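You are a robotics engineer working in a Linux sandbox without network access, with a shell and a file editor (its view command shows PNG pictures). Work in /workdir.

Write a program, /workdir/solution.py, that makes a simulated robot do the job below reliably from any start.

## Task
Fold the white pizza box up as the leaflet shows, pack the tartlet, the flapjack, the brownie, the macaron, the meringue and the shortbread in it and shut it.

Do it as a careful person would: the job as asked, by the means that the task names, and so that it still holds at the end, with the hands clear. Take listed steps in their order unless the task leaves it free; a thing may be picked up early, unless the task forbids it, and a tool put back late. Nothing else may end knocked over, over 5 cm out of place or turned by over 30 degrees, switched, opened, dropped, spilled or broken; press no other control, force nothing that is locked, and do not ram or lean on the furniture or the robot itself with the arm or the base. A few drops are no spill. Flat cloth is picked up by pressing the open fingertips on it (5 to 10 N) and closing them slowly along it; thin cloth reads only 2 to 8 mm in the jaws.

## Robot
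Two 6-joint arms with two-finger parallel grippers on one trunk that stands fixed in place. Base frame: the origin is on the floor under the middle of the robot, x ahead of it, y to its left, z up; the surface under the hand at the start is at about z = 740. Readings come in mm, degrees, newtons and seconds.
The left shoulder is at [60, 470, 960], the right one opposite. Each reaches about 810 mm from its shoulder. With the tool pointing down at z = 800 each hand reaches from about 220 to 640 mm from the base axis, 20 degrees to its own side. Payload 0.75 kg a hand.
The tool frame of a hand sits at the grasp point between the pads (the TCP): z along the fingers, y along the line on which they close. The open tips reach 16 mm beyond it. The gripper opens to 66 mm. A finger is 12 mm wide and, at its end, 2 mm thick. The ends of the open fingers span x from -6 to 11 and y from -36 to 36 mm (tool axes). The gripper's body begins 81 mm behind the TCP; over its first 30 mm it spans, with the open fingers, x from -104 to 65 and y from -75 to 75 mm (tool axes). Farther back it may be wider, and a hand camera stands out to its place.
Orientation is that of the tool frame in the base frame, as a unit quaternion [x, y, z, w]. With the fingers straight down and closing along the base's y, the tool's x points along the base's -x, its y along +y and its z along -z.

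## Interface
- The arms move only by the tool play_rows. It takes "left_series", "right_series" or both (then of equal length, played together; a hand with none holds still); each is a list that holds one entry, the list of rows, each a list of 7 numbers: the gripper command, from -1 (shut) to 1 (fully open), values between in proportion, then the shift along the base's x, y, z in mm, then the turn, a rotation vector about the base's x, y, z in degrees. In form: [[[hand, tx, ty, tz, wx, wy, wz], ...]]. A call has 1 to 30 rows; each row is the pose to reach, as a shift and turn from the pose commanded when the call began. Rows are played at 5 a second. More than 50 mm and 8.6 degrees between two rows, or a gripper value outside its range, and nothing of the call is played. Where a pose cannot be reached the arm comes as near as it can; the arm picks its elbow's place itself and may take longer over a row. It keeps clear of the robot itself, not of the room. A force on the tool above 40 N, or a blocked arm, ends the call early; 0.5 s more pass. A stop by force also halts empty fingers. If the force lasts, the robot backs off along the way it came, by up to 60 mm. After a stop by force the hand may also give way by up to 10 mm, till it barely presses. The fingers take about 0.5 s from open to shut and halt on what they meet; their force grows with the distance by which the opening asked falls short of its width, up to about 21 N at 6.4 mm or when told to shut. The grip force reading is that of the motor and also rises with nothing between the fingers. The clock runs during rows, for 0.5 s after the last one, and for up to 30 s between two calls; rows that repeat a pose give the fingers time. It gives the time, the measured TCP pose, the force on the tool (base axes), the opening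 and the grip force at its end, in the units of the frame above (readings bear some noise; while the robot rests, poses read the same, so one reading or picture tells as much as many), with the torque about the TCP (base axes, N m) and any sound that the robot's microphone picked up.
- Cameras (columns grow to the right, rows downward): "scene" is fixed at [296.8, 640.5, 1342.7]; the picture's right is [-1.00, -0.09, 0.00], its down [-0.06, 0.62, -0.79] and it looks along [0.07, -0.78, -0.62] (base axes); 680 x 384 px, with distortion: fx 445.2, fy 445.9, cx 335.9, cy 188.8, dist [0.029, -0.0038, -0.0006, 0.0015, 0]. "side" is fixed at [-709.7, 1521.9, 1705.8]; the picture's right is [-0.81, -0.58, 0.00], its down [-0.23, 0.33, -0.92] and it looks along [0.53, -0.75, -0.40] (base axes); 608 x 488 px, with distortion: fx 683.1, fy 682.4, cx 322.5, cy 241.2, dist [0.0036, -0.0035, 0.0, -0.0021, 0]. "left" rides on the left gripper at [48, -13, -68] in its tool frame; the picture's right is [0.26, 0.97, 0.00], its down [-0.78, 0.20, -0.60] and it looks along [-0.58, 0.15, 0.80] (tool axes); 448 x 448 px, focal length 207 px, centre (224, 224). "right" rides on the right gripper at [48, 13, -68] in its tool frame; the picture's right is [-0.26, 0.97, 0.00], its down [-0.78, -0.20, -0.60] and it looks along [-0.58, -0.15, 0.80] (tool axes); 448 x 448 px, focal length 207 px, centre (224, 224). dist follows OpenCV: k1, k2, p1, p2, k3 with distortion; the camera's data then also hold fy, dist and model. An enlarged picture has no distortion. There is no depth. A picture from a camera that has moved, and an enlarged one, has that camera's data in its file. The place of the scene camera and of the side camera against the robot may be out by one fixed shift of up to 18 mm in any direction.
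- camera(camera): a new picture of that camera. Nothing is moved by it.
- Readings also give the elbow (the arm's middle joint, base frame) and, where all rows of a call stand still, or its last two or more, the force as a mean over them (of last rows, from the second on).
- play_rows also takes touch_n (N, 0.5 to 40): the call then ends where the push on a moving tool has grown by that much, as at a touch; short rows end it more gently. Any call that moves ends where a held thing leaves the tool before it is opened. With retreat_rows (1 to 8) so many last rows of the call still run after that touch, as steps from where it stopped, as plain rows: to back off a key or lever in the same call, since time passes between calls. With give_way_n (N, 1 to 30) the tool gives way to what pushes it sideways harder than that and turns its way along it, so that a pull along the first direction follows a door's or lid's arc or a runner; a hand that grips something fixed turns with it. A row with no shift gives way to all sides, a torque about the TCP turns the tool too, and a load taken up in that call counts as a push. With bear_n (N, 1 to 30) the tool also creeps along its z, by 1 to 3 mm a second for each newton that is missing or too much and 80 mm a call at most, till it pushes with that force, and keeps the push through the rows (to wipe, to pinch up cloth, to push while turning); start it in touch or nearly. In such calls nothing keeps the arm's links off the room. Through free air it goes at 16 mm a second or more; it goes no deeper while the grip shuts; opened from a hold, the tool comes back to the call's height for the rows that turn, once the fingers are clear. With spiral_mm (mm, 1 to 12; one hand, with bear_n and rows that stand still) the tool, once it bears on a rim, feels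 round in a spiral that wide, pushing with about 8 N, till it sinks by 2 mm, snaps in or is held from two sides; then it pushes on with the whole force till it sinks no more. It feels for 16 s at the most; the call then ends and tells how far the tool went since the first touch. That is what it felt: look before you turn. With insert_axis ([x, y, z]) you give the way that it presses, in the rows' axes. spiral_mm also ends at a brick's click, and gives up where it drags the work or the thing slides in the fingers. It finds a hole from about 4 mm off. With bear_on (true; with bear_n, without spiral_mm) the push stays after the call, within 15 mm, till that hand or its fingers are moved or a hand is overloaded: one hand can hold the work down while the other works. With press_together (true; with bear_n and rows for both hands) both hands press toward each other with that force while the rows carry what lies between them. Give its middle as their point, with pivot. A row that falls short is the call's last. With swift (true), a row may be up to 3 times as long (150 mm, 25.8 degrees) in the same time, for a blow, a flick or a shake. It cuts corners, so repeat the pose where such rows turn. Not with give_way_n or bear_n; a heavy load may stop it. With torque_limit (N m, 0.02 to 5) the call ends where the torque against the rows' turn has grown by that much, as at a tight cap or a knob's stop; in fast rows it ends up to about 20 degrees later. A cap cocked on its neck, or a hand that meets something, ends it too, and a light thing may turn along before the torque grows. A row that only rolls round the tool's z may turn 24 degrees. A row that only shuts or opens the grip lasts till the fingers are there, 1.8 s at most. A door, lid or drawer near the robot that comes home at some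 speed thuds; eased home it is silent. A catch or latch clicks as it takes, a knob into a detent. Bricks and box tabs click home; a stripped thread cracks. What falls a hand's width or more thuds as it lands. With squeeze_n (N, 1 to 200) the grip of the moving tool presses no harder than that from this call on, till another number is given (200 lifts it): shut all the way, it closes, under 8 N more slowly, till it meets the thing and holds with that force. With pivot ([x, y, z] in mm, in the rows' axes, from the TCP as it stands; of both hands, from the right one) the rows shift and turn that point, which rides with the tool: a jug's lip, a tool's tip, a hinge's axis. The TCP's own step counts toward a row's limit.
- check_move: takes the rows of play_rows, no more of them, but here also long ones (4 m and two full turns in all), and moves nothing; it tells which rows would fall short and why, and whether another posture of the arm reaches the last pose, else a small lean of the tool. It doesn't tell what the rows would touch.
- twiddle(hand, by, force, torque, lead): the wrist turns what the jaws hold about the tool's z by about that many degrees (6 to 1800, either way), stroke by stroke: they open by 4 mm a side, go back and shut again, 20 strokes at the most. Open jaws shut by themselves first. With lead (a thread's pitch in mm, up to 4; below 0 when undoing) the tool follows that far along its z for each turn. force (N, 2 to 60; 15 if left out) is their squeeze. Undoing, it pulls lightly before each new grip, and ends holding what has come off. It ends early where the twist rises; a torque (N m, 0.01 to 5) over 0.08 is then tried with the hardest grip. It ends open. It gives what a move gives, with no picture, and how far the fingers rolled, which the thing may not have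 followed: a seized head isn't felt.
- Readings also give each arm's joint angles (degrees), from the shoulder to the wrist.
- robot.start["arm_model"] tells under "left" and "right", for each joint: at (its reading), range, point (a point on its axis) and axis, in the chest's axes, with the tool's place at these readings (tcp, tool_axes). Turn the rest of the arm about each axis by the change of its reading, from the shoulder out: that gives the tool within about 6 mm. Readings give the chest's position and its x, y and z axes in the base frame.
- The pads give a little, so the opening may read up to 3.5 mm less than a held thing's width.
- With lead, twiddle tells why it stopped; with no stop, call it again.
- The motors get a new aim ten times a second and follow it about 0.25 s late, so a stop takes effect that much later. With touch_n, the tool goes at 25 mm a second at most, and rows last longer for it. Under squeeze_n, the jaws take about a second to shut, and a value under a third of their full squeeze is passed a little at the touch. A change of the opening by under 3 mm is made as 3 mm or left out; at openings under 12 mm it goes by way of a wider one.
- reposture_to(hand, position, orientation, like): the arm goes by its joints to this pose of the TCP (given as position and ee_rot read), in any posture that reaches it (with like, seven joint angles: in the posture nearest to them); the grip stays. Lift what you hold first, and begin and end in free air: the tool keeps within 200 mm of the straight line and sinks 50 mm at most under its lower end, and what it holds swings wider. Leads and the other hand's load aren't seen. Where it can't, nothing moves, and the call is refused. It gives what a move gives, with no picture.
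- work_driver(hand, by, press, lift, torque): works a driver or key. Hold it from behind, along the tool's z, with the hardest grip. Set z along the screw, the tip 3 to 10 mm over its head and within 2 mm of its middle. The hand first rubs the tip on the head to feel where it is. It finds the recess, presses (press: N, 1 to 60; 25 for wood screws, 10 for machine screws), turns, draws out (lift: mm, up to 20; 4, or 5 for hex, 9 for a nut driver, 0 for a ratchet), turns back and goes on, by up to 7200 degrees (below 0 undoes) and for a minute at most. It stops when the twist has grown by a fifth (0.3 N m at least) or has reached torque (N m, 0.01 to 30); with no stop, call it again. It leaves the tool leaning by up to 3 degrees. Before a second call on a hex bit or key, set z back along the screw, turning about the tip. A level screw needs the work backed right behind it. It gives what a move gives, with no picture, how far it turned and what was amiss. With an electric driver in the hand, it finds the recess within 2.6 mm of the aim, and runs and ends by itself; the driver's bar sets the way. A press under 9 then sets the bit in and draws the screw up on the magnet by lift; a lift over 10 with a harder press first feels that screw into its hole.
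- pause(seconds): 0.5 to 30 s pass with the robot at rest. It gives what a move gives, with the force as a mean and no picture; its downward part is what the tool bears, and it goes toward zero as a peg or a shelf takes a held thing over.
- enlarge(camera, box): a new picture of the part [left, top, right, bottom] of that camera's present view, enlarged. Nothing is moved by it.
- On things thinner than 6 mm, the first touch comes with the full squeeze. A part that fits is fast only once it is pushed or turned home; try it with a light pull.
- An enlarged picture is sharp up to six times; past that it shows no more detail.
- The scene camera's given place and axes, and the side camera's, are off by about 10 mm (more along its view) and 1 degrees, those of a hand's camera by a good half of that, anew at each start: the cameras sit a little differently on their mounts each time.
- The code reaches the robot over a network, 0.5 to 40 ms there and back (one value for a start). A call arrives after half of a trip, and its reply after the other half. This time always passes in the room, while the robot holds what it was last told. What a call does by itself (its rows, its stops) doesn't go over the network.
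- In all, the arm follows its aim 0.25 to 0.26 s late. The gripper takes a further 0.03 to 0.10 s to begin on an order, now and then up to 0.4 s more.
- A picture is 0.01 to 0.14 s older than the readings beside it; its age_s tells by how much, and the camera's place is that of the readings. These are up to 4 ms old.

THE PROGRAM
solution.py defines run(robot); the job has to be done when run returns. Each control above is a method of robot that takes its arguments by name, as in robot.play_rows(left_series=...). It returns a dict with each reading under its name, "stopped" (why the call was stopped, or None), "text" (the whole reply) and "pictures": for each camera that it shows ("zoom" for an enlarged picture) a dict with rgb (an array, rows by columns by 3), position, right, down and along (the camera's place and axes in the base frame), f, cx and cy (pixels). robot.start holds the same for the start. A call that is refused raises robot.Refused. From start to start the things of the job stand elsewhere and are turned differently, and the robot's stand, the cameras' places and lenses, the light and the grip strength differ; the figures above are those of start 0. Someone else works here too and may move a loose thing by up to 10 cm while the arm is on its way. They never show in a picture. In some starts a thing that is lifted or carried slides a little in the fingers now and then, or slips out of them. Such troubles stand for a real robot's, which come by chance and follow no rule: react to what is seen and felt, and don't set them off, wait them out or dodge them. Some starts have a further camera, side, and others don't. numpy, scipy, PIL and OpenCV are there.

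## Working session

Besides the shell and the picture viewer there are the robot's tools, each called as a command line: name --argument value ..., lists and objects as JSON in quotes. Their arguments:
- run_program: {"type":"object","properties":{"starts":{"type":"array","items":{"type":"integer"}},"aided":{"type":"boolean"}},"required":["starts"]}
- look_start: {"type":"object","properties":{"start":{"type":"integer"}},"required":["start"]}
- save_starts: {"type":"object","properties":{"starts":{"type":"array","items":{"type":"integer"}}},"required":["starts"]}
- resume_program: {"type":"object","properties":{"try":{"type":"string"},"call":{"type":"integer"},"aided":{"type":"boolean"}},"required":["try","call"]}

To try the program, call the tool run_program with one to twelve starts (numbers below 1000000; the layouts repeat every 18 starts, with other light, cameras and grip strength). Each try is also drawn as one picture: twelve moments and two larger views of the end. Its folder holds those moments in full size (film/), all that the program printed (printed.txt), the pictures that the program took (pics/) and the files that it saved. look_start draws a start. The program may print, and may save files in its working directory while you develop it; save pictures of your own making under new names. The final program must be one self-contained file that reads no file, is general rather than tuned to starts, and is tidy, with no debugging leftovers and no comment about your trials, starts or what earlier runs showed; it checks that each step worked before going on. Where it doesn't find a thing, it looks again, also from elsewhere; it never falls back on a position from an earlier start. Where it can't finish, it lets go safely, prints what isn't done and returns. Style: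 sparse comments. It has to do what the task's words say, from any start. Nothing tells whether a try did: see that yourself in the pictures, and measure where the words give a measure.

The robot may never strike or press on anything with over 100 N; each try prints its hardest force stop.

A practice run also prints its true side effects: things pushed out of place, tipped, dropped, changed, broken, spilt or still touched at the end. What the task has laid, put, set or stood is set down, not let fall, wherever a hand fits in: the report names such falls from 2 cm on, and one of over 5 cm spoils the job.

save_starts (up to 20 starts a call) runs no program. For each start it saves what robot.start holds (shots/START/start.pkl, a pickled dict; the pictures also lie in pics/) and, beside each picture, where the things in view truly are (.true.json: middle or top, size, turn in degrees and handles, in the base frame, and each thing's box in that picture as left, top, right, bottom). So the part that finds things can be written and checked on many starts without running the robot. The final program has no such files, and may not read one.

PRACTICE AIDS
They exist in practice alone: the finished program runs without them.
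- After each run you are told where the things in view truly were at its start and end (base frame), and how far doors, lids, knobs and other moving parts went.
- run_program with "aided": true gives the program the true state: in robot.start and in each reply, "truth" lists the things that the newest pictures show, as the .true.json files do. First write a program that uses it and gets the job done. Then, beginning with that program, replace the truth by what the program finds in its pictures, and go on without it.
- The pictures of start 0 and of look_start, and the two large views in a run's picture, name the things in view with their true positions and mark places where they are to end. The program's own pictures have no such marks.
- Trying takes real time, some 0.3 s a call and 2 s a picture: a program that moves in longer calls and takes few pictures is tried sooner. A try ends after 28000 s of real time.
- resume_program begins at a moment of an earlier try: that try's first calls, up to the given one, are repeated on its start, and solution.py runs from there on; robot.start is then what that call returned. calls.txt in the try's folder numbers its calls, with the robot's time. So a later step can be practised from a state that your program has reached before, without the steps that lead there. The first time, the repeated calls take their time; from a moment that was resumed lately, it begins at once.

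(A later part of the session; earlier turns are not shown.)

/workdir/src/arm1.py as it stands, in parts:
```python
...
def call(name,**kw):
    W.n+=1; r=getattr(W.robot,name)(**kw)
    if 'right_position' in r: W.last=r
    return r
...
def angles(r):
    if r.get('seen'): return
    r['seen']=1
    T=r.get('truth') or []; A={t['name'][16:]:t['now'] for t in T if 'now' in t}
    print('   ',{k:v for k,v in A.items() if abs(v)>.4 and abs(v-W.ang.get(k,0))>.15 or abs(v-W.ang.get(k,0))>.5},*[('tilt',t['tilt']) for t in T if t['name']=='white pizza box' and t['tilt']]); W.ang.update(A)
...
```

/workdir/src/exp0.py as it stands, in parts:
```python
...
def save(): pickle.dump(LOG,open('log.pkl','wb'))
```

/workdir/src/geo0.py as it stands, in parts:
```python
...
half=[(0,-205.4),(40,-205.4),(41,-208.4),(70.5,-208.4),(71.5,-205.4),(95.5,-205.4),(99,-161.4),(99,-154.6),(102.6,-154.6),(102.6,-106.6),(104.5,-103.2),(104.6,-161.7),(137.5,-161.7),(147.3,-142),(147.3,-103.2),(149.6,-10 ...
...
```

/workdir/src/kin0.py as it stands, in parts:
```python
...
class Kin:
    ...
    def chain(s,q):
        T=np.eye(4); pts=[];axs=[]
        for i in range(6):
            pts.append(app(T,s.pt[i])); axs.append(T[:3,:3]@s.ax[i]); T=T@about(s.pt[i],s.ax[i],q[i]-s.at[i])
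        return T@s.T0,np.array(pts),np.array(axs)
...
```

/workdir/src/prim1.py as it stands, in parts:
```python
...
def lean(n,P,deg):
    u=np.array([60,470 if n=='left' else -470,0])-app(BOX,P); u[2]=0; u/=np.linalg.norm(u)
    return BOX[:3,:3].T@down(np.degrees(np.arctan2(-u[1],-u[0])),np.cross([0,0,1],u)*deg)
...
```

View /workdir/v/m.png

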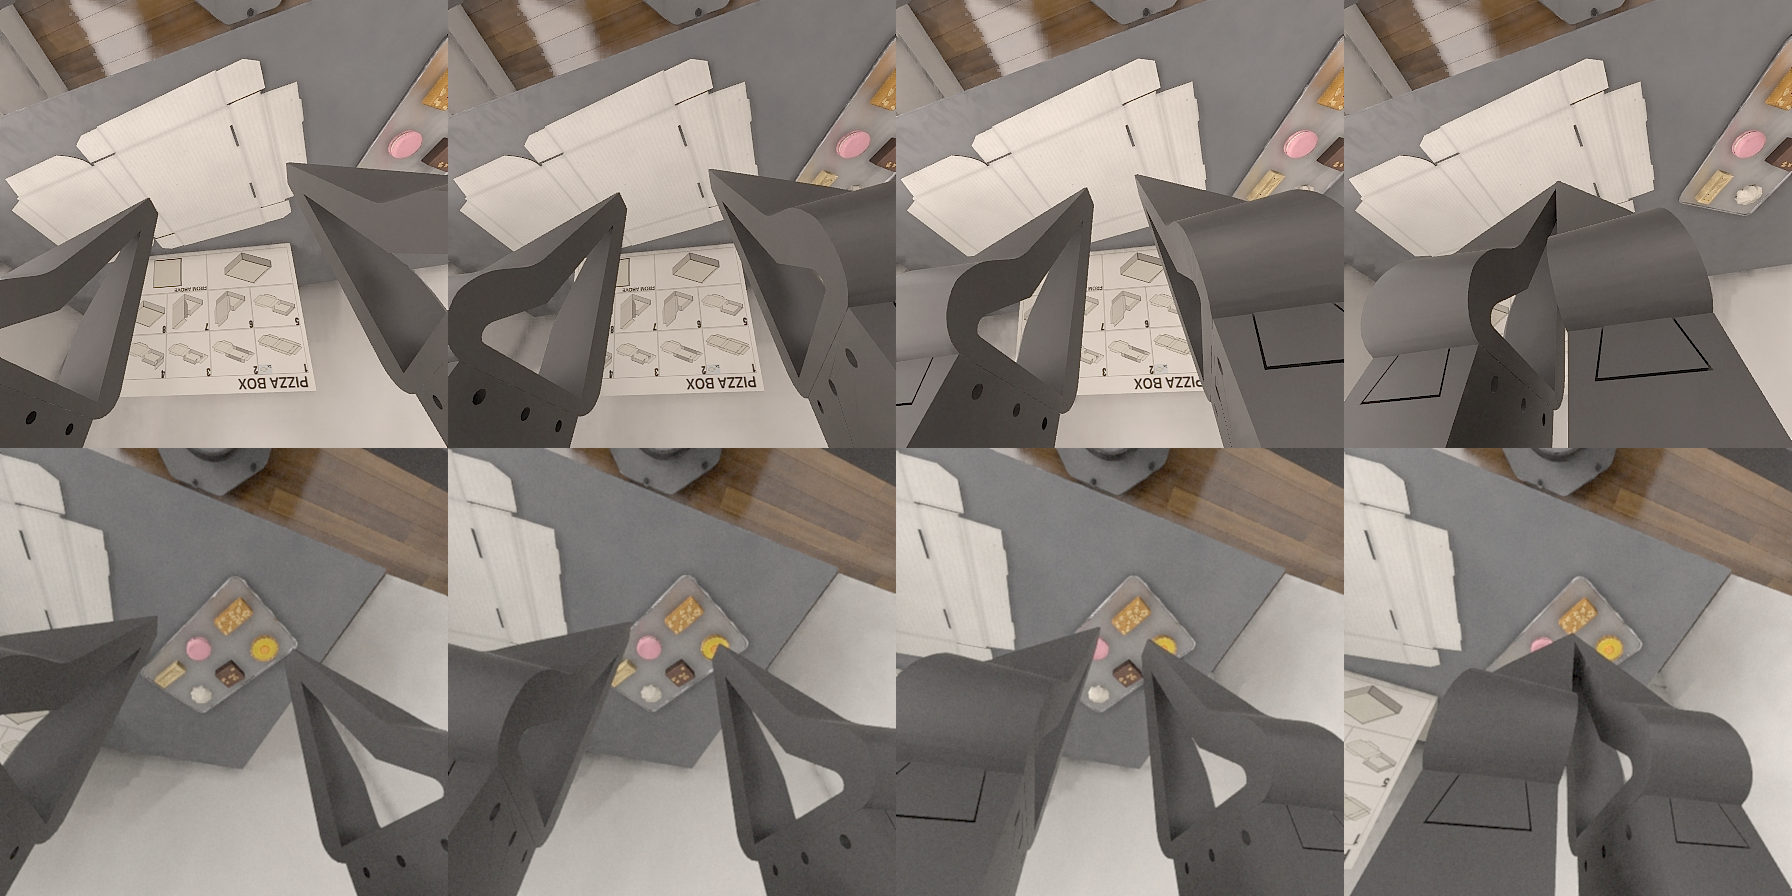

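```bash
mkdir -p /workdir/p && cd /workdir/p && cat > a_geo.py <<'E'
"""Fold a pizza box, pack six pastries in it and shut it. Lengths in mm, angles in degrees, forces in N."""
import cv2
import numpy as np
from scipy.optimize import least_squares
from scipy.spatial.transform import Rotation

X, Y, Z = np.eye(3)
TABLE = 740.0


class Failed(Exception):
    pass


class Blocked(Exception):
    pass


# ---------------------------------------------------------------- geometry

def rot(v):
    return cv2.Rodrigues(np.radians(np.asarray(v, float)))[0]


def rotvec(R):
    return np.degrees(cv2.Rodrigues(np.ascontiguousarray(R))[0][:, 0])


def frame(R=None, p=(0, 0, 0)):
    T = np.eye(4)
    T[:3, 3] = p
    if R is not None:
        T[:3, :3] = R
    return T


def shift(x=0, y=0, z=0):
    return frame(None, (x, y, z))


def about(point, turn):
    R = rot(turn)
    return frame(R, point - R @ point)


def inv(T):
    return frame(T[:3, :3].T, -T[:3, 3] @ T[:3, :3])


def apply(T, points):
    return np.asarray(points, float) @ T[:3, :3].T + T[:3, 3]


def nudge(T, d):
    return frame(rot(d[3:]) @ T[:3, :3], T[:3, 3] + d[:3])


def delta(A, B):
    return np.r_[B[:3, 3] - A[:3, 3], rotvec(B[:3, :3] @ A[:3, :3].T)]


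def gap(A, B):
    return np.linalg.norm(delta(A, B).reshape(2, 3), axis=1)


def blend(A, B, t):
    return nudge(A, t * delta(A, B))


def on_table(pose):
    return frame(rot(Z * pose[2]), (pose[0], pose[1], TABLE))


def cos(a):
    return np.cos(np.radians(a))


def sin(a):
    return np.sin(np.radians(a))


def ray(a):
    return np.array([cos(a), sin(a)])


def heading(v):
    return np.degrees(np.arctan2(v[1], v[0]))


def wrap(a):
    return (a + 180) % 360 - 180


def down(yaw=0):
    return rot(Z * yaw) @ np.diag([-1.0, 1, -1])


def tip_pose(point, R, y=0):
    """The tool pose that puts a fingertip, y to the side of the tool's axis, at the point."""
    return frame(R, np.asarray(point, float) - R @ (0, y, 16))
E
cat > b_box.py <<'E'


# ---------------------------------------------------------------- the box
# Box frame: origin under the middle of the base, +x to the "near" side, +y to the lid.

CARD = 2.8


def mirrored(half):
    return half + [(-x, y) for x, y in half[::-1]]


def box_panels():
    """name: (parent, point on the crease, direction away from it, outline of the flat panel)"""
    panels = {
        'base': (None, None, None, mirrored([(101.5, -106.6), (101.5, 106.4)])),
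        'front': ('base', (0, -106.6), -90, mirrored([(102.6, -154.6), (102.6, -106.6)])),
        'rim': ('front', (0, -154.6), -90, mirrored([(99, -161.4), (99, -154.6)])),
        'inner': ('rim', (0, -161.4), -90, mirrored([(40, -205.4), (41, -208.4), (70.5, -208.4), (71.5, -205.4),
                                                    (95.5, -205.4), (99, -161.4)])),
        'back': ('base', (0, 106.4), 90, mirrored([(101.6, 106.4), (101.6, 154.6)])),
        'lid': ('back', (0, 154.6), 90, mirrored([(98.3, 154.6), (98.3, 357.4)])),
        'flap': ('lid', (0, 357.4), 90, mirrored([(92.2, 357.4), (80.8, 397)])),
    }
    halves = {
        'wall': ('base', (101.5, 0), 0, [(101.5, -103.2), (149.6, -103.2), (149.6, 103.2), (101.5, 103.2)]),
        'front ear': ('wall', (125, -103.2), -90, [(104.6, -161.7), (137.5, -161.7), (147.3, -142),
                                                  (147.3, -103.2), (104.6, -103.2)]),
        'back ear': ('wall', (125, 103.2), 90, [(104.8, 103.2), (147.8, 103.2), (147.8, 138.5),
                                                (137.8, 157.8), (105, 157.8)]),
        'wing': ('lid', (98.3, 270), 0, [(98.3, 160.4), (106.1, 162.4), (115, 169.2), (127.1, 185.5),
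                                         (137.4, 204), (137.4, 335), (98.3, 350)]),
    }
    for side, s in (('near ', 1), ('far ', -1)):
        for name, (parent, (x, y), way, outline) in halves.items():
            panels[side + name] = (side + parent if parent == 'wall' else parent, (s * x, y),
                                   way or 90 - 90 * s, [(s * u, v) for u, v in outline[::s]])
    return panels


PANELS = box_panels()
NAMES = list(PANELS)
SLOTS = [[(x, -101.4), (x, -97.1), (x + 36.2, -97.1), (x + 36.2, -101.4)] for x in (37.8, -74)]
PLAN_SCALE, PLAN_ORIGIN = 4, np.array([155, 215])


def plan_cell(points):
    return (np.asarray(points) + PLAN_ORIGIN) * PLAN_SCALE


def box_plan():
    plan = np.full((620 * PLAN_SCALE, 310 * PLAN_SCALE), -1, np.int8)
    shapes = [(k, PANELS[name][3]) for k, name in enumerate(NAMES)] + [(-1, slot) for slot in SLOTS]
    for k, outline in shapes:
        cv2.fillPoly(plan, [np.int32(plan_cell(outline) * 8 - 4)], k, shift=3)
    return plan


PLAN = box_plan()


def panel_at(points):
    cell = np.clip(plan_cell(points), 0, np.array(PLAN.shape[::-1]) - 1).astype(int)
    return PLAN[cell[..., 1], cell[..., 0]]


def box_edges(step=5):
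    """Points along the edges of both faces of all panels: panel, point, direction, is it a crease."""
    rows = []
    for k, outline in [(k, PANELS[name][3]) for k, name in enumerate(NAMES)] + [(0, slot) for slot in SLOTS]:
        outline = np.array(outline, float)
        for a, b in zip(outline, np.roll(outline, -1, 0)):
            length = np.linalg.norm(b - a)
            n, d = int(length / step), (b - a) / length
            for t in (np.arange(n) + .5) / max(n, 1):
                p = a + t * (b - a)
                crease = panel_at(p + .8 * np.array([d[1], -d[0]])) >= 0
                rows += [(k, *p, z, *d, 0, crease) for z in (0, CARD)]
    rows = np.array(rows)
    return rows[:, 0].astype(int), rows[:, 1:4], rows[:, 4:7], rows[:, 7] > 0


EDGE_PANEL, EDGE_POINT, EDGE_WAY, EDGE_CREASE = box_edges()


def panel_frames(angles, base=np.eye(4)):
    frames = {'base': base}
    for name, (parent, point, way, _) in list(PANELS.items())[1:]:
        a = angles.get(name, 0)
        frames[name] = frames[parent]
        if a:
            frames[name] = frames[name] @ about(np.array([*point, CARD / 2]), a * np.array([sin(way), -cos(way), 0]))
    return frames


def hangs_on(name, others):
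    return name is not None and (name in others or hangs_on(PANELS[name][0], others))


def cast(frames, origin, rays):
    """What each ray meets first: its depth, and whether that is a white face."""
    start = np.einsum('ki,kij->kj', origin - frames[:, :3, 3], frames[:, :3, :3])[:, None]
    way = np.einsum('ni,kij->knj', rays, frames[:, :3, :3])
    t = np.sort([(z - start[..., 2]) / (way[..., 2] + 1e-9) for z in (0, CARD)], axis=0)
    depth, face = np.full(t[0].shape, np.inf), None
    for part in (1, .67, .33, 0):
        d = t[0] + part * (t[1] - t[0])
        face = (panel_at(start[..., :2] + d[..., None] * way[..., :2]) == np.arange(len(frames))[:, None]) & (d > 0)
        depth[face] = d[face]
    first, n = depth.argmin(0), np.arange(len(rays))
    return depth[first, n], face[first, n]
E
cat > c_arm.py <<'E'


# ---------------------------------------------------------------- the arms

JOINTS = [0, 1, 3, 4, 5, 6]
STIFFNESS = np.array([1.5, 4.8, 4.0, 1.0, 1.9, .3])    # N m per degree
SAG = np.array([0, -.14, -.16, -.7, -.4, 0])           # degrees per N m of own weight
FRICTION = np.array([.26, .17, .2, .22, .18, .33])     # degrees
LOAD_FRICTION = np.array([0, .078, .11, 0, 0, 0])      # degrees per N m
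FOREARM_TO_TCP, REACH = 200, 592


class Chain:
    def __init__(self, start, name):
        model = start['arm_model'][name]
        chest = frame(Rotation.from_matrix(np.array(start['chest axes']).T).as_matrix(), start['chest position'])
        self.at, self.range = np.array(model['at'])[JOINTS], np.array(model['range'])[JOINTS]
        self.points = apply(chest, model['point'])[JOINTS]
        axes = np.array(model['axis'])[JOINTS] @ chest[:3, :3].T
        self.axes = axes / np.linalg.norm(axes, axis=1)[:, None]
        self.tool = chest @ frame(Rotation.from_matrix(np.array(model['tool_axes']).T).as_matrix(), model['tcp'])
        self.shoulder = self.points[1]

    def links(self, q):
        T, points, axes = np.eye(4), [], []
        for point, axis, turn in zip(self.points, self.axes, q - self.at):
            points.append(T[:3, :3] @ point + T[:3, 3])
            axes.append(T[:3, :3] @ axis)
            T = T @ about(point, axis * turn)
        return T @ self.tool, np.array(points), np.array(axes)

    def pose(self, q):
        return self.links(q)[0]

    def jacobian(self, q):
        T, points, axes = self.links(q)
        return T, np.vstack([np.radians(np.cross(axes, T[:3, 3] - points)).T, axes.T])

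    def weight(self, q):
        T, p, axes = self.links(q)
        mass = np.array([.79, .32, .41, .12, .62])
        centre = np.array([.3 * p[1] + .7 * p[2], .65 * p[2] + .35 * p[4], .17 * p[2] + .83 * p[4],
                           *apply(T, [(0, 0, -160), (-25, 0, -100)])])
        arm = np.einsum('jk,k,jki->ji', np.triu(np.ones((6, 5)), -1), mass, centre[None] - p[:, None])
        return 9.81e-3 * (arm[:, 0] * axes[:, 1] - arm[:, 1] * axes[:, 0])

    def solve(self, T, q):
        q, weights = np.array(q, float), np.array([1, 1, 1, 3, 3, 3])
        for _ in range(40):
            now, J = self.jacobian(q)
            e, J = delta(now, T), J * weights[:, None]
            if abs(e).max() < .02:
                break
            d = np.linalg.solve(J.T @ J + .02 * np.eye(6), J.T @ (e * weights))
            q = np.clip(q + d * min(1, 20 / (abs(d).max() + 1e-9)), *self.range.T)
        return q


class Link:
    """Passes calls to the robot and keeps its last readings."""

    def __init__(self, robot):
        self.robot, self.last = robot, robot.start

    def __call__(self, control, **arguments):
        reply = getattr(self.robot, control)(**arguments)
        if 'right_position' in reply:
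            self.last = reply
        return reply


class Arm:
    """Moves the true tool: undoes the joints' offsets, and leads the soft joints by their sag, friction and load."""

    def __init__(self, link, name):
        self.link, self.name = link, name
        self.chain = Chain(link.last, name)
        self.shoulder = self.chain.shoulder
        self.nominal_mount = inv(self.read()) @ camera_pose(link.last['pictures'][name])
        self.calibrate(np.zeros(18))
        self.opening, self.trim, self.slip = self.width, np.zeros((2, 6)), np.zeros(6)
        self.command, self.loaded, self.goal, self.planned = None, False, self.pose, self.joints

    def calibrate(self, errors):
        self.errors, self.offsets = errors, errors[:6]
        self.base = shift(*errors[6:9]) @ about(self.shoulder, errors[9:12])
        self.mount = nudge(self.nominal_mount, errors[12:])

    def read(self):
        last = self.link.last
        return frame(Rotation.from_quat(last[self.name + '_ee_rot']).as_matrix(), last[self.name + '_position'])

    @property
    def joints(self):
        q = np.array(self.link.last[self.name + '_joint angles'])[JOINTS]
        T, J = self.chain.jacobian(q)
        return q + np.linalg.solve(J.T @ J + np.eye(6), J.T @ delta(T, self.read()))

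    @property
    def pose(self):
        return self.pose_at(self.joints)

    @property
    def width(self):
        return self.link.last[self.name + '_width']

    @property
    def force(self):
        return np.array(self.link.last[self.name + '_ft_force'])

    def pose_at(self, q):
        return self.base @ self.chain.pose(q + self.offsets)

    def joints_for(self, T, near):
        return self.chain.solve(inv(self.base) @ T, near + self.offsets) - self.offsets

    def roll(self, T):
        wrist = apply(T, (0, 0, -FOREARM_TO_TCP))
        return wrap(heading(wrist - self.shoulder) - heading((T[1, 1] - T[0, 0], -T[1, 0] - T[0, 1])))

    def posture(self, T):
        sign = self.chain.axes[0, 2]
        bearing = heading(apply(T, (0, 0, -FOREARM_TO_TCP)) - self.shoulder)
        return self.joints_for(T, np.array([sign * bearing, 20, 80, 0, 80, np.clip(sign * self.roll(T), -170, 170)]))

    def slack(self, T):
        return REACH - np.linalg.norm(apply(T, (0, 0, -FOREARM_TO_TCP)) - self.shoulder)

    def resync(self):
        """Gives the robot a known commanded pose again; only in free air."""
        target = shift(z=6) @ self.read()
        self.link('reposture_to', hand=self.name, position=target[:3, 3].tolist(),
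                  orientation=Rotation.from_matrix(target[:3, :3]).as_quat().tolist(),
                  like=list(self.link.last[self.name + '_joint angles']))
        self.command, self.synced, self.loaded, self.goal = target, True, False, self.pose

    def lead(self, q, torque=0):
        weight = self.chain.weight(q)
        return SAG * weight + (FRICTION + LOAD_FRICTION * abs(weight - torque)) * self.slip + torque / STIFFNESS

    def play(self, poses, openings=None, push=(0, 0, 0), finger=0, **options):
        """Follows the poses, pushing with the given force at the given fingertip (-1, 0 or 1)."""
        if self.command is None:
            self.resync()
        push = np.broadcast_to(np.asarray(push, float), (len(poses), 3))
        openings = np.broadcast_to(np.clip(self.opening if openings is None else openings, 0, 66), len(poses))
        loaded, before = bool(push.any()), self.joints
        q = self.planned if loaded and self.loaded else before
        rows, last, travel = [], self.command, np.zeros(6)
        limit = np.array([48, 8.3]) * (3 if options.get('swift') else 1)
        for T, force, opening in zip(poses, push, openings):
            d = self.joints_for(T, q) - q
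            q, travel = q + d, np.where(travel * d < 0, 0, travel) + d
            self.slip = np.sign(d) + (self.slip - np.sign(d)) * np.exp(-abs(d) / (.25 if loaded else .06))
            J = self.chain.jacobian(q)[1]
            moment = np.cross(T[:3, :3] @ (0, finger * opening / 2, 16), force)
            torque = (np.degrees(J[:3].T @ force) + J[3:].T @ moment) / 1000
            aim = q + self.lead(q, torque) + self.trim[0] * (1 - self.slip) / 2 + self.trim[1] * (1 + self.slip) / 2
            target = self.chain.pose(aim)
            n = int(max(1, *np.ceil(gap(last, target) / limit)))
            rows += [(blend(last, target, k / n), self.opening + (opening - self.opening) * k / n)
                     for k in range(1, n + 1)]
            last, self.opening = target, float(opening)
        self.planned, self.goal, self.loaded = q, poses[-1], loaded
        self.send(rows, options)
        if not loaded:
            q = self.joints
            self.trim *= np.exp(-abs(q - before) / 30)
            miss = np.clip(aim - q - self.lead(q), -1, 1)
            for k, way in enumerate((-1, 1)):
                self.trim[k] += np.where((self.slip * way > .7) & (travel * way > .08), .7 * (miss - self.trim[k]), 0)
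        return self.link.last

    def send(self, rows, options):
        for k in range(0, len(rows), 30):
            series = [[w / 33 - 1, *delta(self.command, T).tolist()] for T, w in rows[k:k + 30]]
            reply = self.link('play_rows', **{self.name + '_series': [series]}, **options)
            self.command = rows[k:k + 30][-1][0]
            if reply['stopped'] or 'measured one' in reply['text']:
                self.command, self.planned, self.goal = self.read(), self.joints, self.pose
                self.synced = self.loaded = False
                raise Blocked(reply['stopped'] or 'out of reach')

    def go(self, T, opening=None, step=30, turn=7, hold=0, **options):
        n = int(max(1, *np.ceil(gap(self.goal, T) / (step, turn))))
        return self.play([blend(self.goal, T, min(k / n, 1)) for k in range(1, n + 1 + hold)], opening, **options)

    def rise(self, height, **options):
        return self.go(shift(z=height) @ self.goal, **options)

    def fly(self, T, opening=None, speed=2):
        """A move in free air: straight for the tool, and by the joints for its turn."""
        if self.command is None or not self.synced:
            self.resync()
        start, q = self.pose, self.joints
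        turn = self.posture(T) - q
        n = int(max(abs(turn).max() / 7.5, gap(start, T)[0] / 35) / speed) + 1
        poses = [frame(self.pose_at(q + t * turn)[:3, :3], start[:3, 3] + t * (T[:3, 3] - start[:3, 3]))
                 for t in np.arange(1, n + 1) / n]
        self.play(poses, opening, **({'swift': True} if speed > 1 else {}))

    def settle(self, tries=2, tolerance=1):
        for _ in range(tries):
            miss = gap(self.pose @ shift(z=16), self.goal @ shift(z=16))
            if miss[0] < tolerance and miss[1] < .4 * tolerance:
                break
            self.play([self.goal])

    def vantage(self, target, distance, lean=(0, 0), roll=0):
        """A pose that points at the target; lean is toward the shoulder and across, and grows till it is in reach."""
        bearing = heading(target - self.shoulder)
        for more in range(0, 45, 3):
            R = rot(Z * bearing) @ rot((lean[1], -min(lean[0] + more, 55), 0)) @ down(-roll)
            T = tip_pose(target - distance * R[:, 2], R)
            if self.slack(T) > 10:
                return T
        return shift(*ray(bearing) * (self.slack(T) - 20)) @ T
E
cat > d_see.py <<'E'


# ---------------------------------------------------------------- pictures

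FINGER = np.array([(5.1, 0, 16), (-5.1, 0, 16), (5.1, 2.2, 16), (-5.1, 2.2, 16), (15.5, 6, -38), (17, 20, -38),
                   (26, 8, -50), (26, 45, -50), (-29, 8, -54), (-29, 22, -54), (-22, 8, -72), (15, 8, -72),
                   (-22, 45, -72), (15, 45, -72)])
BINS = 16


def camera_pose(picture):
    axes = np.array([picture['right'], picture['down'], picture['along']]).T
    return frame(Rotation.from_matrix(axes).as_matrix(), picture['position'])


def sample(image, uv):
    flat = np.float32(uv).reshape(-1, uv.shape[-2], 2)
    return cv2.remap(image, flat, None, cv2.INTER_LINEAR, borderMode=cv2.BORDER_REPLICATE).reshape(uv.shape[:-1])


class View:
    """A hand camera's picture with the arm's joints at that moment."""

    def __init__(self, arm, picture):
        self.arm, self.joints, self.width = arm, arm.joints, arm.width
        self.rgb, self.f = picture['rgb'], picture['f']
        self.centre = np.array([picture['cx'], picture['cy']]) - .5
        self.log = cv2.GaussianBlur(np.log(np.float32(self.rgb).mean(2) + 10), (0, 0), .8)
        self.hide_fingers()

    @property
    def pose(self):
        return self.arm.pose_at(self.joints) @ self.arm.mount

    def hide_fingers(self, margin=5):
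        mask = np.ones(self.log.shape, np.uint8)
        mask[3:-3, 3:-3] = 0
        fingers = np.zeros_like(mask)
        for side in (1, -1):
            for part in (FINGER[:6], FINGER[[0, 1, 2, 3, 4, 5, 8, 9]], FINGER[4:]):
                uv = self.project((part + (0, self.width / 2, 0)) * (1, side, 1), self.arm.mount)
                cv2.fillConvexPoly(fingers, cv2.convexHull(np.int32(np.clip(uv, -3000, 3000))), 1)
        self.hidden = np.float32(mask | cv2.dilate(fingers, np.ones((2 * margin + 1,) * 2, np.uint8)))

    def project(self, points, camera):
        local = (points - camera[:3, 3]) @ camera[:3, :3]
        return self.f * local[..., :2] / np.maximum(local[..., 2:], 1e-3) + self.centre

    def rays(self, uv, camera):
        return np.c_[(uv - self.centre) / self.f, np.ones(len(uv))] @ camera[:3, :3].T

    def normals(self, points, ways, camera):
        uv = self.project(points, camera)
        along = self.project(points + ways, camera) - uv
        length = np.linalg.norm(along, axis=1) + 1e-9
        return uv, np.c_[along[:, 1], -along[:, 0]] / length[:, None], length

    def from_above(self, corner, size, scale, height, camera=None):
        """The picture laid on a level plane (rows along x), and where it is seen."""
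        grid = np.stack(np.meshgrid(*[c + (np.arange(n) + .5) * scale for c, n in zip(corner, size)],
                                    [height], indexing='ij'), -1)[:, :, 0]
        uv = np.float32(np.clip(self.project(grid, self.pose if camera is None else camera), -9, 999))
        return cv2.remap(self.rgb, uv, None, cv2.INTER_LINEAR), sample(self.hidden, uv) < .1

    def find_edges(self, uv, normals, reach, image=None):
        """How far along each normal the nearest strong step from light to dark lies, and how strong it is."""
        k = np.arange(-reach - 1, reach + 1.1, .5)
        path = uv[:, None] + k[:, None] * normals[:, None]
        profile = sample(self.log if image is None else image, path)
        fall, k = profile[:, :-2] - profile[:, 2:], k[1:-1]
        if image is None:
            fall *= sample(self.hidden, path[:, 1:-1]) < .5
        best = (np.minimum(fall, .25) * np.exp(-.5 * (k / reach) ** 2) + .05 * fall).argmax(1)
        n = np.arange(len(uv))
        for _ in range(4):
            i = np.clip(best, 1, len(k) - 2)
            a, b, c = fall[n, i - 1], fall[n, i], fall[n, i + 1]
            best = i + (c > b) - (a > b)
        return k[i] + .25 * np.clip((a - c) / np.minimum(a - 2 * b + c, -1e-6), -1, 1), b

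    def edge_maps(self, spread):
        gx, gy = (cv2.Sobel(self.log, cv2.CV_32F, *d) / 8 for d in ((1, 0), (0, 1)))
        kernel, maps = cv2.getStructuringElement(cv2.MORPH_ELLIPSE, (2 * spread + 1,) * 2), []
        for a in np.arange(BINS) * 360 / BINS:
            fall = np.float32(-gx * cos(a) - gy * sin(a) - abs(gy * cos(a) - gx * sin(a)))
            fall = np.clip(fall * 10, 0, 1) * (1 - self.hidden)
            maps.append((cv2.GaussianBlur(cv2.dilate(fall, kernel), (0, 0), .5 * spread) - .3) * (1 - self.hidden))
        return np.array(maps)


def edge_support(maps, uv, normals):
    cell = np.clip(uv + .5, 0, np.array(maps.shape[:0:-1]) - 1).astype(int)
    return maps[np.round(heading(normals.T) * BINS / 360).astype(int) % BINS, cell[..., 1], cell[..., 0]]


def stacked(angles, pose):
    return np.array(list(panel_frames(angles, on_table(pose)).values()))


def edge_points(frames, index):
    own = frames[EDGE_PANEL[index]]
    return np.einsum('nij,nj->ni', own[:, :3, :3], EDGE_POINT[index]) + own[:, :3, 3]


def visible_edges(view, camera, frames, panels):
    """The edge points that part white card from something dark: index, pixel, normal to the dark side, weight."""
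    index = np.flatnonzero(np.isin(EDGE_PANEL, [NAMES.index(name) for name in panels]))
    points = edge_points(frames, index)
    ways = np.einsum('nij,nj->ni', frames[EDGE_PANEL[index], :3, :3], EDGE_WAY[index])
    uv, normals, length = view.normals(points, ways, camera)
    depth = (points - camera[:3, 3]) @ camera[:3, 2]
    keep = (depth > 20) & (length > .25) & (sample(view.hidden, np.clip(uv, -9, 999)[None])[0] < .1)
    index, uv, normals, depth, length = (a[keep] for a in (index, uv, normals, depth, length))
    hits, faces = cast(frames, camera[:3, 3], view.rays(np.r_[uv - .5 * normals, uv + .5 * normals], camera))
    hits, faces = hits.reshape(2, -1), faces.reshape(2, -1)
    keep = (faces[0] != faces[1]) & (abs(hits - depth).min(0) < 2 + .015 * depth) & (hits.min(0) > .95 * depth - 3)
    keep &= ~EDGE_CREASE[index] | np.isinf(hits.max(0))
    return index[keep], uv[keep], (normals * np.where(faces[0], 1, -1)[:, None])[keep], np.minimum(length, 1.5)[keep]


def robust_step(residuals, x, spread, scale, origin=0):
    """Some reweighted Gauss-Newton steps with a prior; gives x, the residuals and the information matrix."""
    prior = np.diag(1 / spread ** 2)
    e = residuals(x)
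    J = np.stack([(residuals(x + h) - e) / .01 for h in np.eye(len(x)) * .01], 1)
    for k in range(3):
        s = max(scale / (2 + k), .7)
        w = 1 / (1 + (e / s) ** 2) ** 2 / s ** 2 / 3
        information = J.T @ (J * w[:, None]) + prior
        d = np.linalg.solve(information, J.T @ (w * e) + prior @ (x - origin))
        x, e = x - d, e - J @ d
    return x, e, information


class Sighting:
    """The box's edges fitted to one view. doubts: the creases to be measured, with how far each may be off."""

    def __init__(self, view, pose, angles, doubts, pose_doubt, camera_doubt=(1, .3), reaches=(6, 4, 3, 2), search=True):
        self.view, self.pose, self.angles = view, np.array(pose, float), dict(angles)
        self.camera = view.pose
        if search:
            maps = view.edge_maps(2)
            self.search_pose(maps, [name for name, d in doubts.items() if d > 4], pose_doubt)
            for name in NAMES:
                if doubts.get(name, 0) > 2:
                    self.search_angle(maps, name, doubts)
        self.refine(doubts, pose_doubt, camera_doubt, reaches)

    def search_pose(self, maps, loose, doubt):
        panels = [name for name in NAMES if not hangs_on(name, loose)]
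        frames = stacked(self.angles, self.pose)
        index, _, normals, weight = visible_edges(self.view, self.camera, frames, panels)
        if len(index) < 10:
            return
        thin = slice(None, None, len(index) // 200 + 1)
        points, normals, weight = edge_points(frames, index[thin]), normals[thin], weight[thin]
        pivot = np.r_[points[:, :2].mean(0), 0]
        steps = np.arange(-2.5 * doubt[0], 2.5 * doubt[0] + .1, max(1.5, doubt[0] / 6))
        moves = np.stack(np.meshgrid(steps, steps, [0]), -1).reshape(-1, 3)
        best = -np.inf
        for turn in np.arange(-2.5 * doubt[1], 2.5 * doubt[1] + .1, max(1, doubt[1] / 3)):
            T = about(pivot, Z * turn)
            uv = self.view.project(apply(T, points) + moves[:, None], self.camera)
            score = edge_support(maps, uv, normals) @ weight - (moves ** 2).sum(1) / doubt[0] ** 2 - (turn / doubt[1]) ** 2
            if score.max() > best:
                best = score.max()
                found = np.r_[(apply(T, (*self.pose[:2], 0)) + moves[score.argmax()])[:2], self.pose[2] + turn]
        self.pose = found

    def search_angle(self, maps, name, doubts):
        later = [n for n, d in doubts.items() if d > 4 and n != name and hangs_on(n, [name])]
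        panels = [n for n in NAMES if hangs_on(n, [name]) and not hangs_on(n, later)]
        guess, doubt = self.angles.get(name, 0), doubts[name]
        tries = np.arange(max(guess - 2.5 * doubt, -1), min(guess + 2.5 * doubt, 150), 1.2 if name in ('back', 'lid') else 2.5)
        scores = []
        for angle in tries:
            frames = stacked({**self.angles, name: angle}, self.pose)
            _, uv, normals, weight = visible_edges(self.view, self.camera, frames, panels)
            scores.append(edge_support(maps, uv, normals) @ weight - ((angle - guess) / doubt) ** 2)
        self.angles[name] = tries[np.argmax(scores)]

    def refine(self, doubts, pose_doubt, camera_doubt, reaches):
        view, free = self.view, list(doubts)
        spread = np.r_[np.repeat(camera_doubt, 3), pose_doubt[0], pose_doubt[0], pose_doubt[1], [doubts[n] for n in free]]
        x = origin = np.r_[np.zeros(6), self.pose, [self.angles.get(n, 0) for n in free]]

        def state(x):
            return nudge(self.camera, x[:6]), stacked({**self.angles, **dict(zip(free, x[9:]))}, x[6:9])

        def residuals(x):
            camera, frames = state(x)
            return (view.project(edge_points(frames, index[good]), camera) * normals[good]).sum(1) - target[good]

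        self.fits, self.seen, self.doubt = np.zeros(len(NAMES)), np.zeros(len(NAMES)), dict(doubts)
        self.covariance = np.diag(spread ** 2)
        for reach in reaches:
            index, uv, normals, _ = visible_edges(view, *state(x), NAMES)
            if len(index) < 10:
                return
            along, strength = view.find_edges(uv, normals, reach)
            good, target = strength > .06, (uv * normals).sum(1) + along
            x, e, information = robust_step(residuals, x, spread, reach, origin)
        self.camera, self.pose, self.covariance = state(x)[0], x[6:9], np.linalg.inv(information)
        self.angles.update(zip(free, x[9:]))
        self.doubt = dict(zip(free, np.sqrt(np.diag(self.covariance)[9:])))
        self.seen = np.bincount(EDGE_PANEL[index], minlength=len(NAMES))
        self.fits = np.bincount(EDGE_PANEL[index[good][abs(e) < 1.3]], minlength=len(NAMES))

    def agreement(self, *panels):
        k = [NAMES.index(name) for name in panels or NAMES]
        return self.fits[k].sum() / (self.seen[k].sum() + 4)


def find_blank(view):
    """The flat blank anywhere on the table, roughly: white inside its outline and dark around it."""
    corner, scale = np.array([-200, -1100]), 5
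    rgb, seen = view.from_above(corner, (260, 340), scale, TABLE)
    light = np.log(np.float32(rgb).min(2) + 10)
    dark, white = np.percentile(light[80:180][seen[80:180]], (20, 92))
    light = np.float32(np.clip(4 * (light - dark) / (white - dark) - 2.4, -1, 1) * seen)
    grid = np.stack(np.meshgrid(*[np.arange(-70, 71) * scale] * 2, [0], indexing='ij'), -1)[:, :, 0]
    best = -np.inf
    for yaw in range(0, 360, 4):
        inside = np.uint8(panel_at((grid @ rot(Z * yaw))[..., :2] + (0, 95)) >= 0)
        template = np.float32(2.5 * inside - 1.5 * cv2.dilate(inside, np.ones((11, 11), np.uint8)))
        score = cv2.matchTemplate(light, template, cv2.TM_CCORR) / inside.sum()
        if score.max() > best:
            cell = np.array(np.unravel_index(score.argmax(), score.shape))
            best, pose = score.max(), np.r_[corner + (cell + 70.5) * scale - 95 * ray(yaw + 90), yaw]
    return pose, best
E
cd /workdir; cat > off.py <<'E'
import pickle,glob,sys,time,types,importlib
import numpy as np, cv2
from PIL import Image
np.set_printoptions(suppress=True,linewidth=200,precision=1)
src=''.join(open(f).read() for f in sorted(glob.glob('/workdir/p/[a-y]_*.py')))
open('/workdir/lib.py','w').write(src)
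from lib import *
class FakeRobot:
    def __init__(s,start): s.start=start
def draw(s,scale=1):
    im=s.view.rgb.copy(); im=(255*(im/255.)**.7).astype(np.uint8); im[s.view.hidden>.5,0]+=30
    if scale!=1: im=cv2.resize(im,None,fx=scale,fy=scale,interpolation=cv2.INTER_CUBIC)
    i,uv,n,w=visible_edges(s.view,s.camera,stacked(s.angles,s.pose),NAMES)
    if len(i):
        a,b=s.view.find_edges(uv,n,2)
        for u,ok in zip(uv,(abs(a)<1.3)&(b>.06)): cv2.circle(im,tuple(((u+.5)*scale).astype(int)),1,(0,200,0) if ok else (255,0,0),-1)
    return im
def sheet(ims,cols,size=None,out='/workdir/v/m.png'):
    if size: ims=[cv2.resize(i,(size,int(size*i.shape[0]/i.shape[1])),interpolation=cv2.INTER_AREA) for i in ims]
    ims=ims+[ims[0]*0]*(-len(ims)%cols)
    Image.fromarray(np.vstack([np.hstack(ims[i:i+cols]) for i in range(0,len(ims),cols)])).save(out)
TP=np.load('/workdir/truepose.npy'); TP[:,2]=np.degrees(TP[:,2])%360
E
cat > t1.py <<'E'
from off import *
ims=[]
for n in range(18):
    S=pickle.load(open(f'shots/{n}/start.pkl','rb')); link=Link(FakeRobot(S)); A=Arm(link,'right'); v=View(A,S['pictures']['right']); v.hide_fingers(15)
    t=time.time(); pose,sc=find_blank(v); t1=time.time()
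    s=Sighting(v,pose,{}, {},(.01,.01),(15,5),(25,20,12,8,5,3,2),search=False)
    print(n,pose-TP[n],round(sc,2),s.seen.sum(),round(s.agreement(),2),delta(v.pose,s.camera),'%.2f %.2f'%(t1-t,time.time()-t1)); ims.append(draw(s))
sheet(ims,6,300)
E
python3 t1.py
```

```text
0 [-32.8  -5.5   2.6] 0.87 525 0.99 [-43.5  -2.2  -3.9  -0.   -5.3   1.8] 0.21 0.16
1 [ 5.9  7.9 -1.9] 0.74 373 0.89 [24.4  2.2 -5.2  0.2  3.6 -1.5] 0.21 0.14
2 [-52.2 -14.4  -5.4] 0.82 403 0.86 [-29.2   5.1 -18.4  -0.8  -4.3   0.1] 0.21 0.17
3 [-21.5   2.3   0. ] 0.87 517 0.94 [-12.3   1.  -16.   -1.   -2.1  -0.2] 0.18 0.17
4 [-9.1 18.7 -2.6] 0.85 539 0.94 [ 4.3 17.2 -2.9 -1.9  0.4 -1.1] 0.20 0.16
5 [33.2  0.6 -2.4] 0.83 390 0.83 [45.5  1.4 -7.9  1.9  3.  -4.5] 0.19 0.17
6 [-9.6  2.5  3.2] 0.97 392 0.95 [-8.6  7.5 -1.1 -0.7 -0.8  0.9] 0.20 0.15
7 [ 17.5 -11.8   4.3] 0.69 209 0.98 [  2.3 -10.4  -5.    1.9  -0.    1.4] 0.17 0.12
8 [ -5.7 -19.5   0.9] 0.66 336 0.95 [-12.5 -14.2   3.1   2.3  -1.9   0.2] 0.20 0.13
9 [-28.4  19.3  -5.8] 0.76 517 0.98 [-6.8 33.9 -2.8 -4.2 -1.7 -2. ] 0.21 0.16
10 [405.8  -6.3  59.2] 0.63 348 0.14 [-0.8 -9.2  1.5 -2.2  0.7  0.2] 0.21 0.16
11 [-26.   -0.4  -5.6] 0.73 349 0.97 [-12.7  10.3  -5.1  -1.6  -2.3  -1. ] 0.20 0.14
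12 [3.4 0.6 3. ] 0.84 313 0.98 [-2.3 -1.5 -9.2  0.7 -1.4 -0.2] 0.22 0.16
13 [-5.  -1.4  4. ] 0.71 232 0.94 [-10.7  -2.   -6.    0.6  -1.7   1.7] 0.19 0.12
14 [ 17.  -13.5   0.4] 0.91 385 0.99 [  7.6 -18.3   2.    2.6   1.3   0.1] 0.21 0.17
15 [ 6.4 23.   0.1] 0.99 473 0.92 [15.4 11.8 -9.9 -1.4  0.7 -1. ] 0.19 0.18
16 [34.5 17.8  5.8] 0.91 488 0.99 [27.9  5.2  1.5 -0.4  3.8 -0.4] 0.21 0.14
17 [-11.8   2.   -1.6] 0.91 442 0.98 [-16.2   2.1  -1.6  -0.6  -2.3   0.5] 0.17 0.11
```

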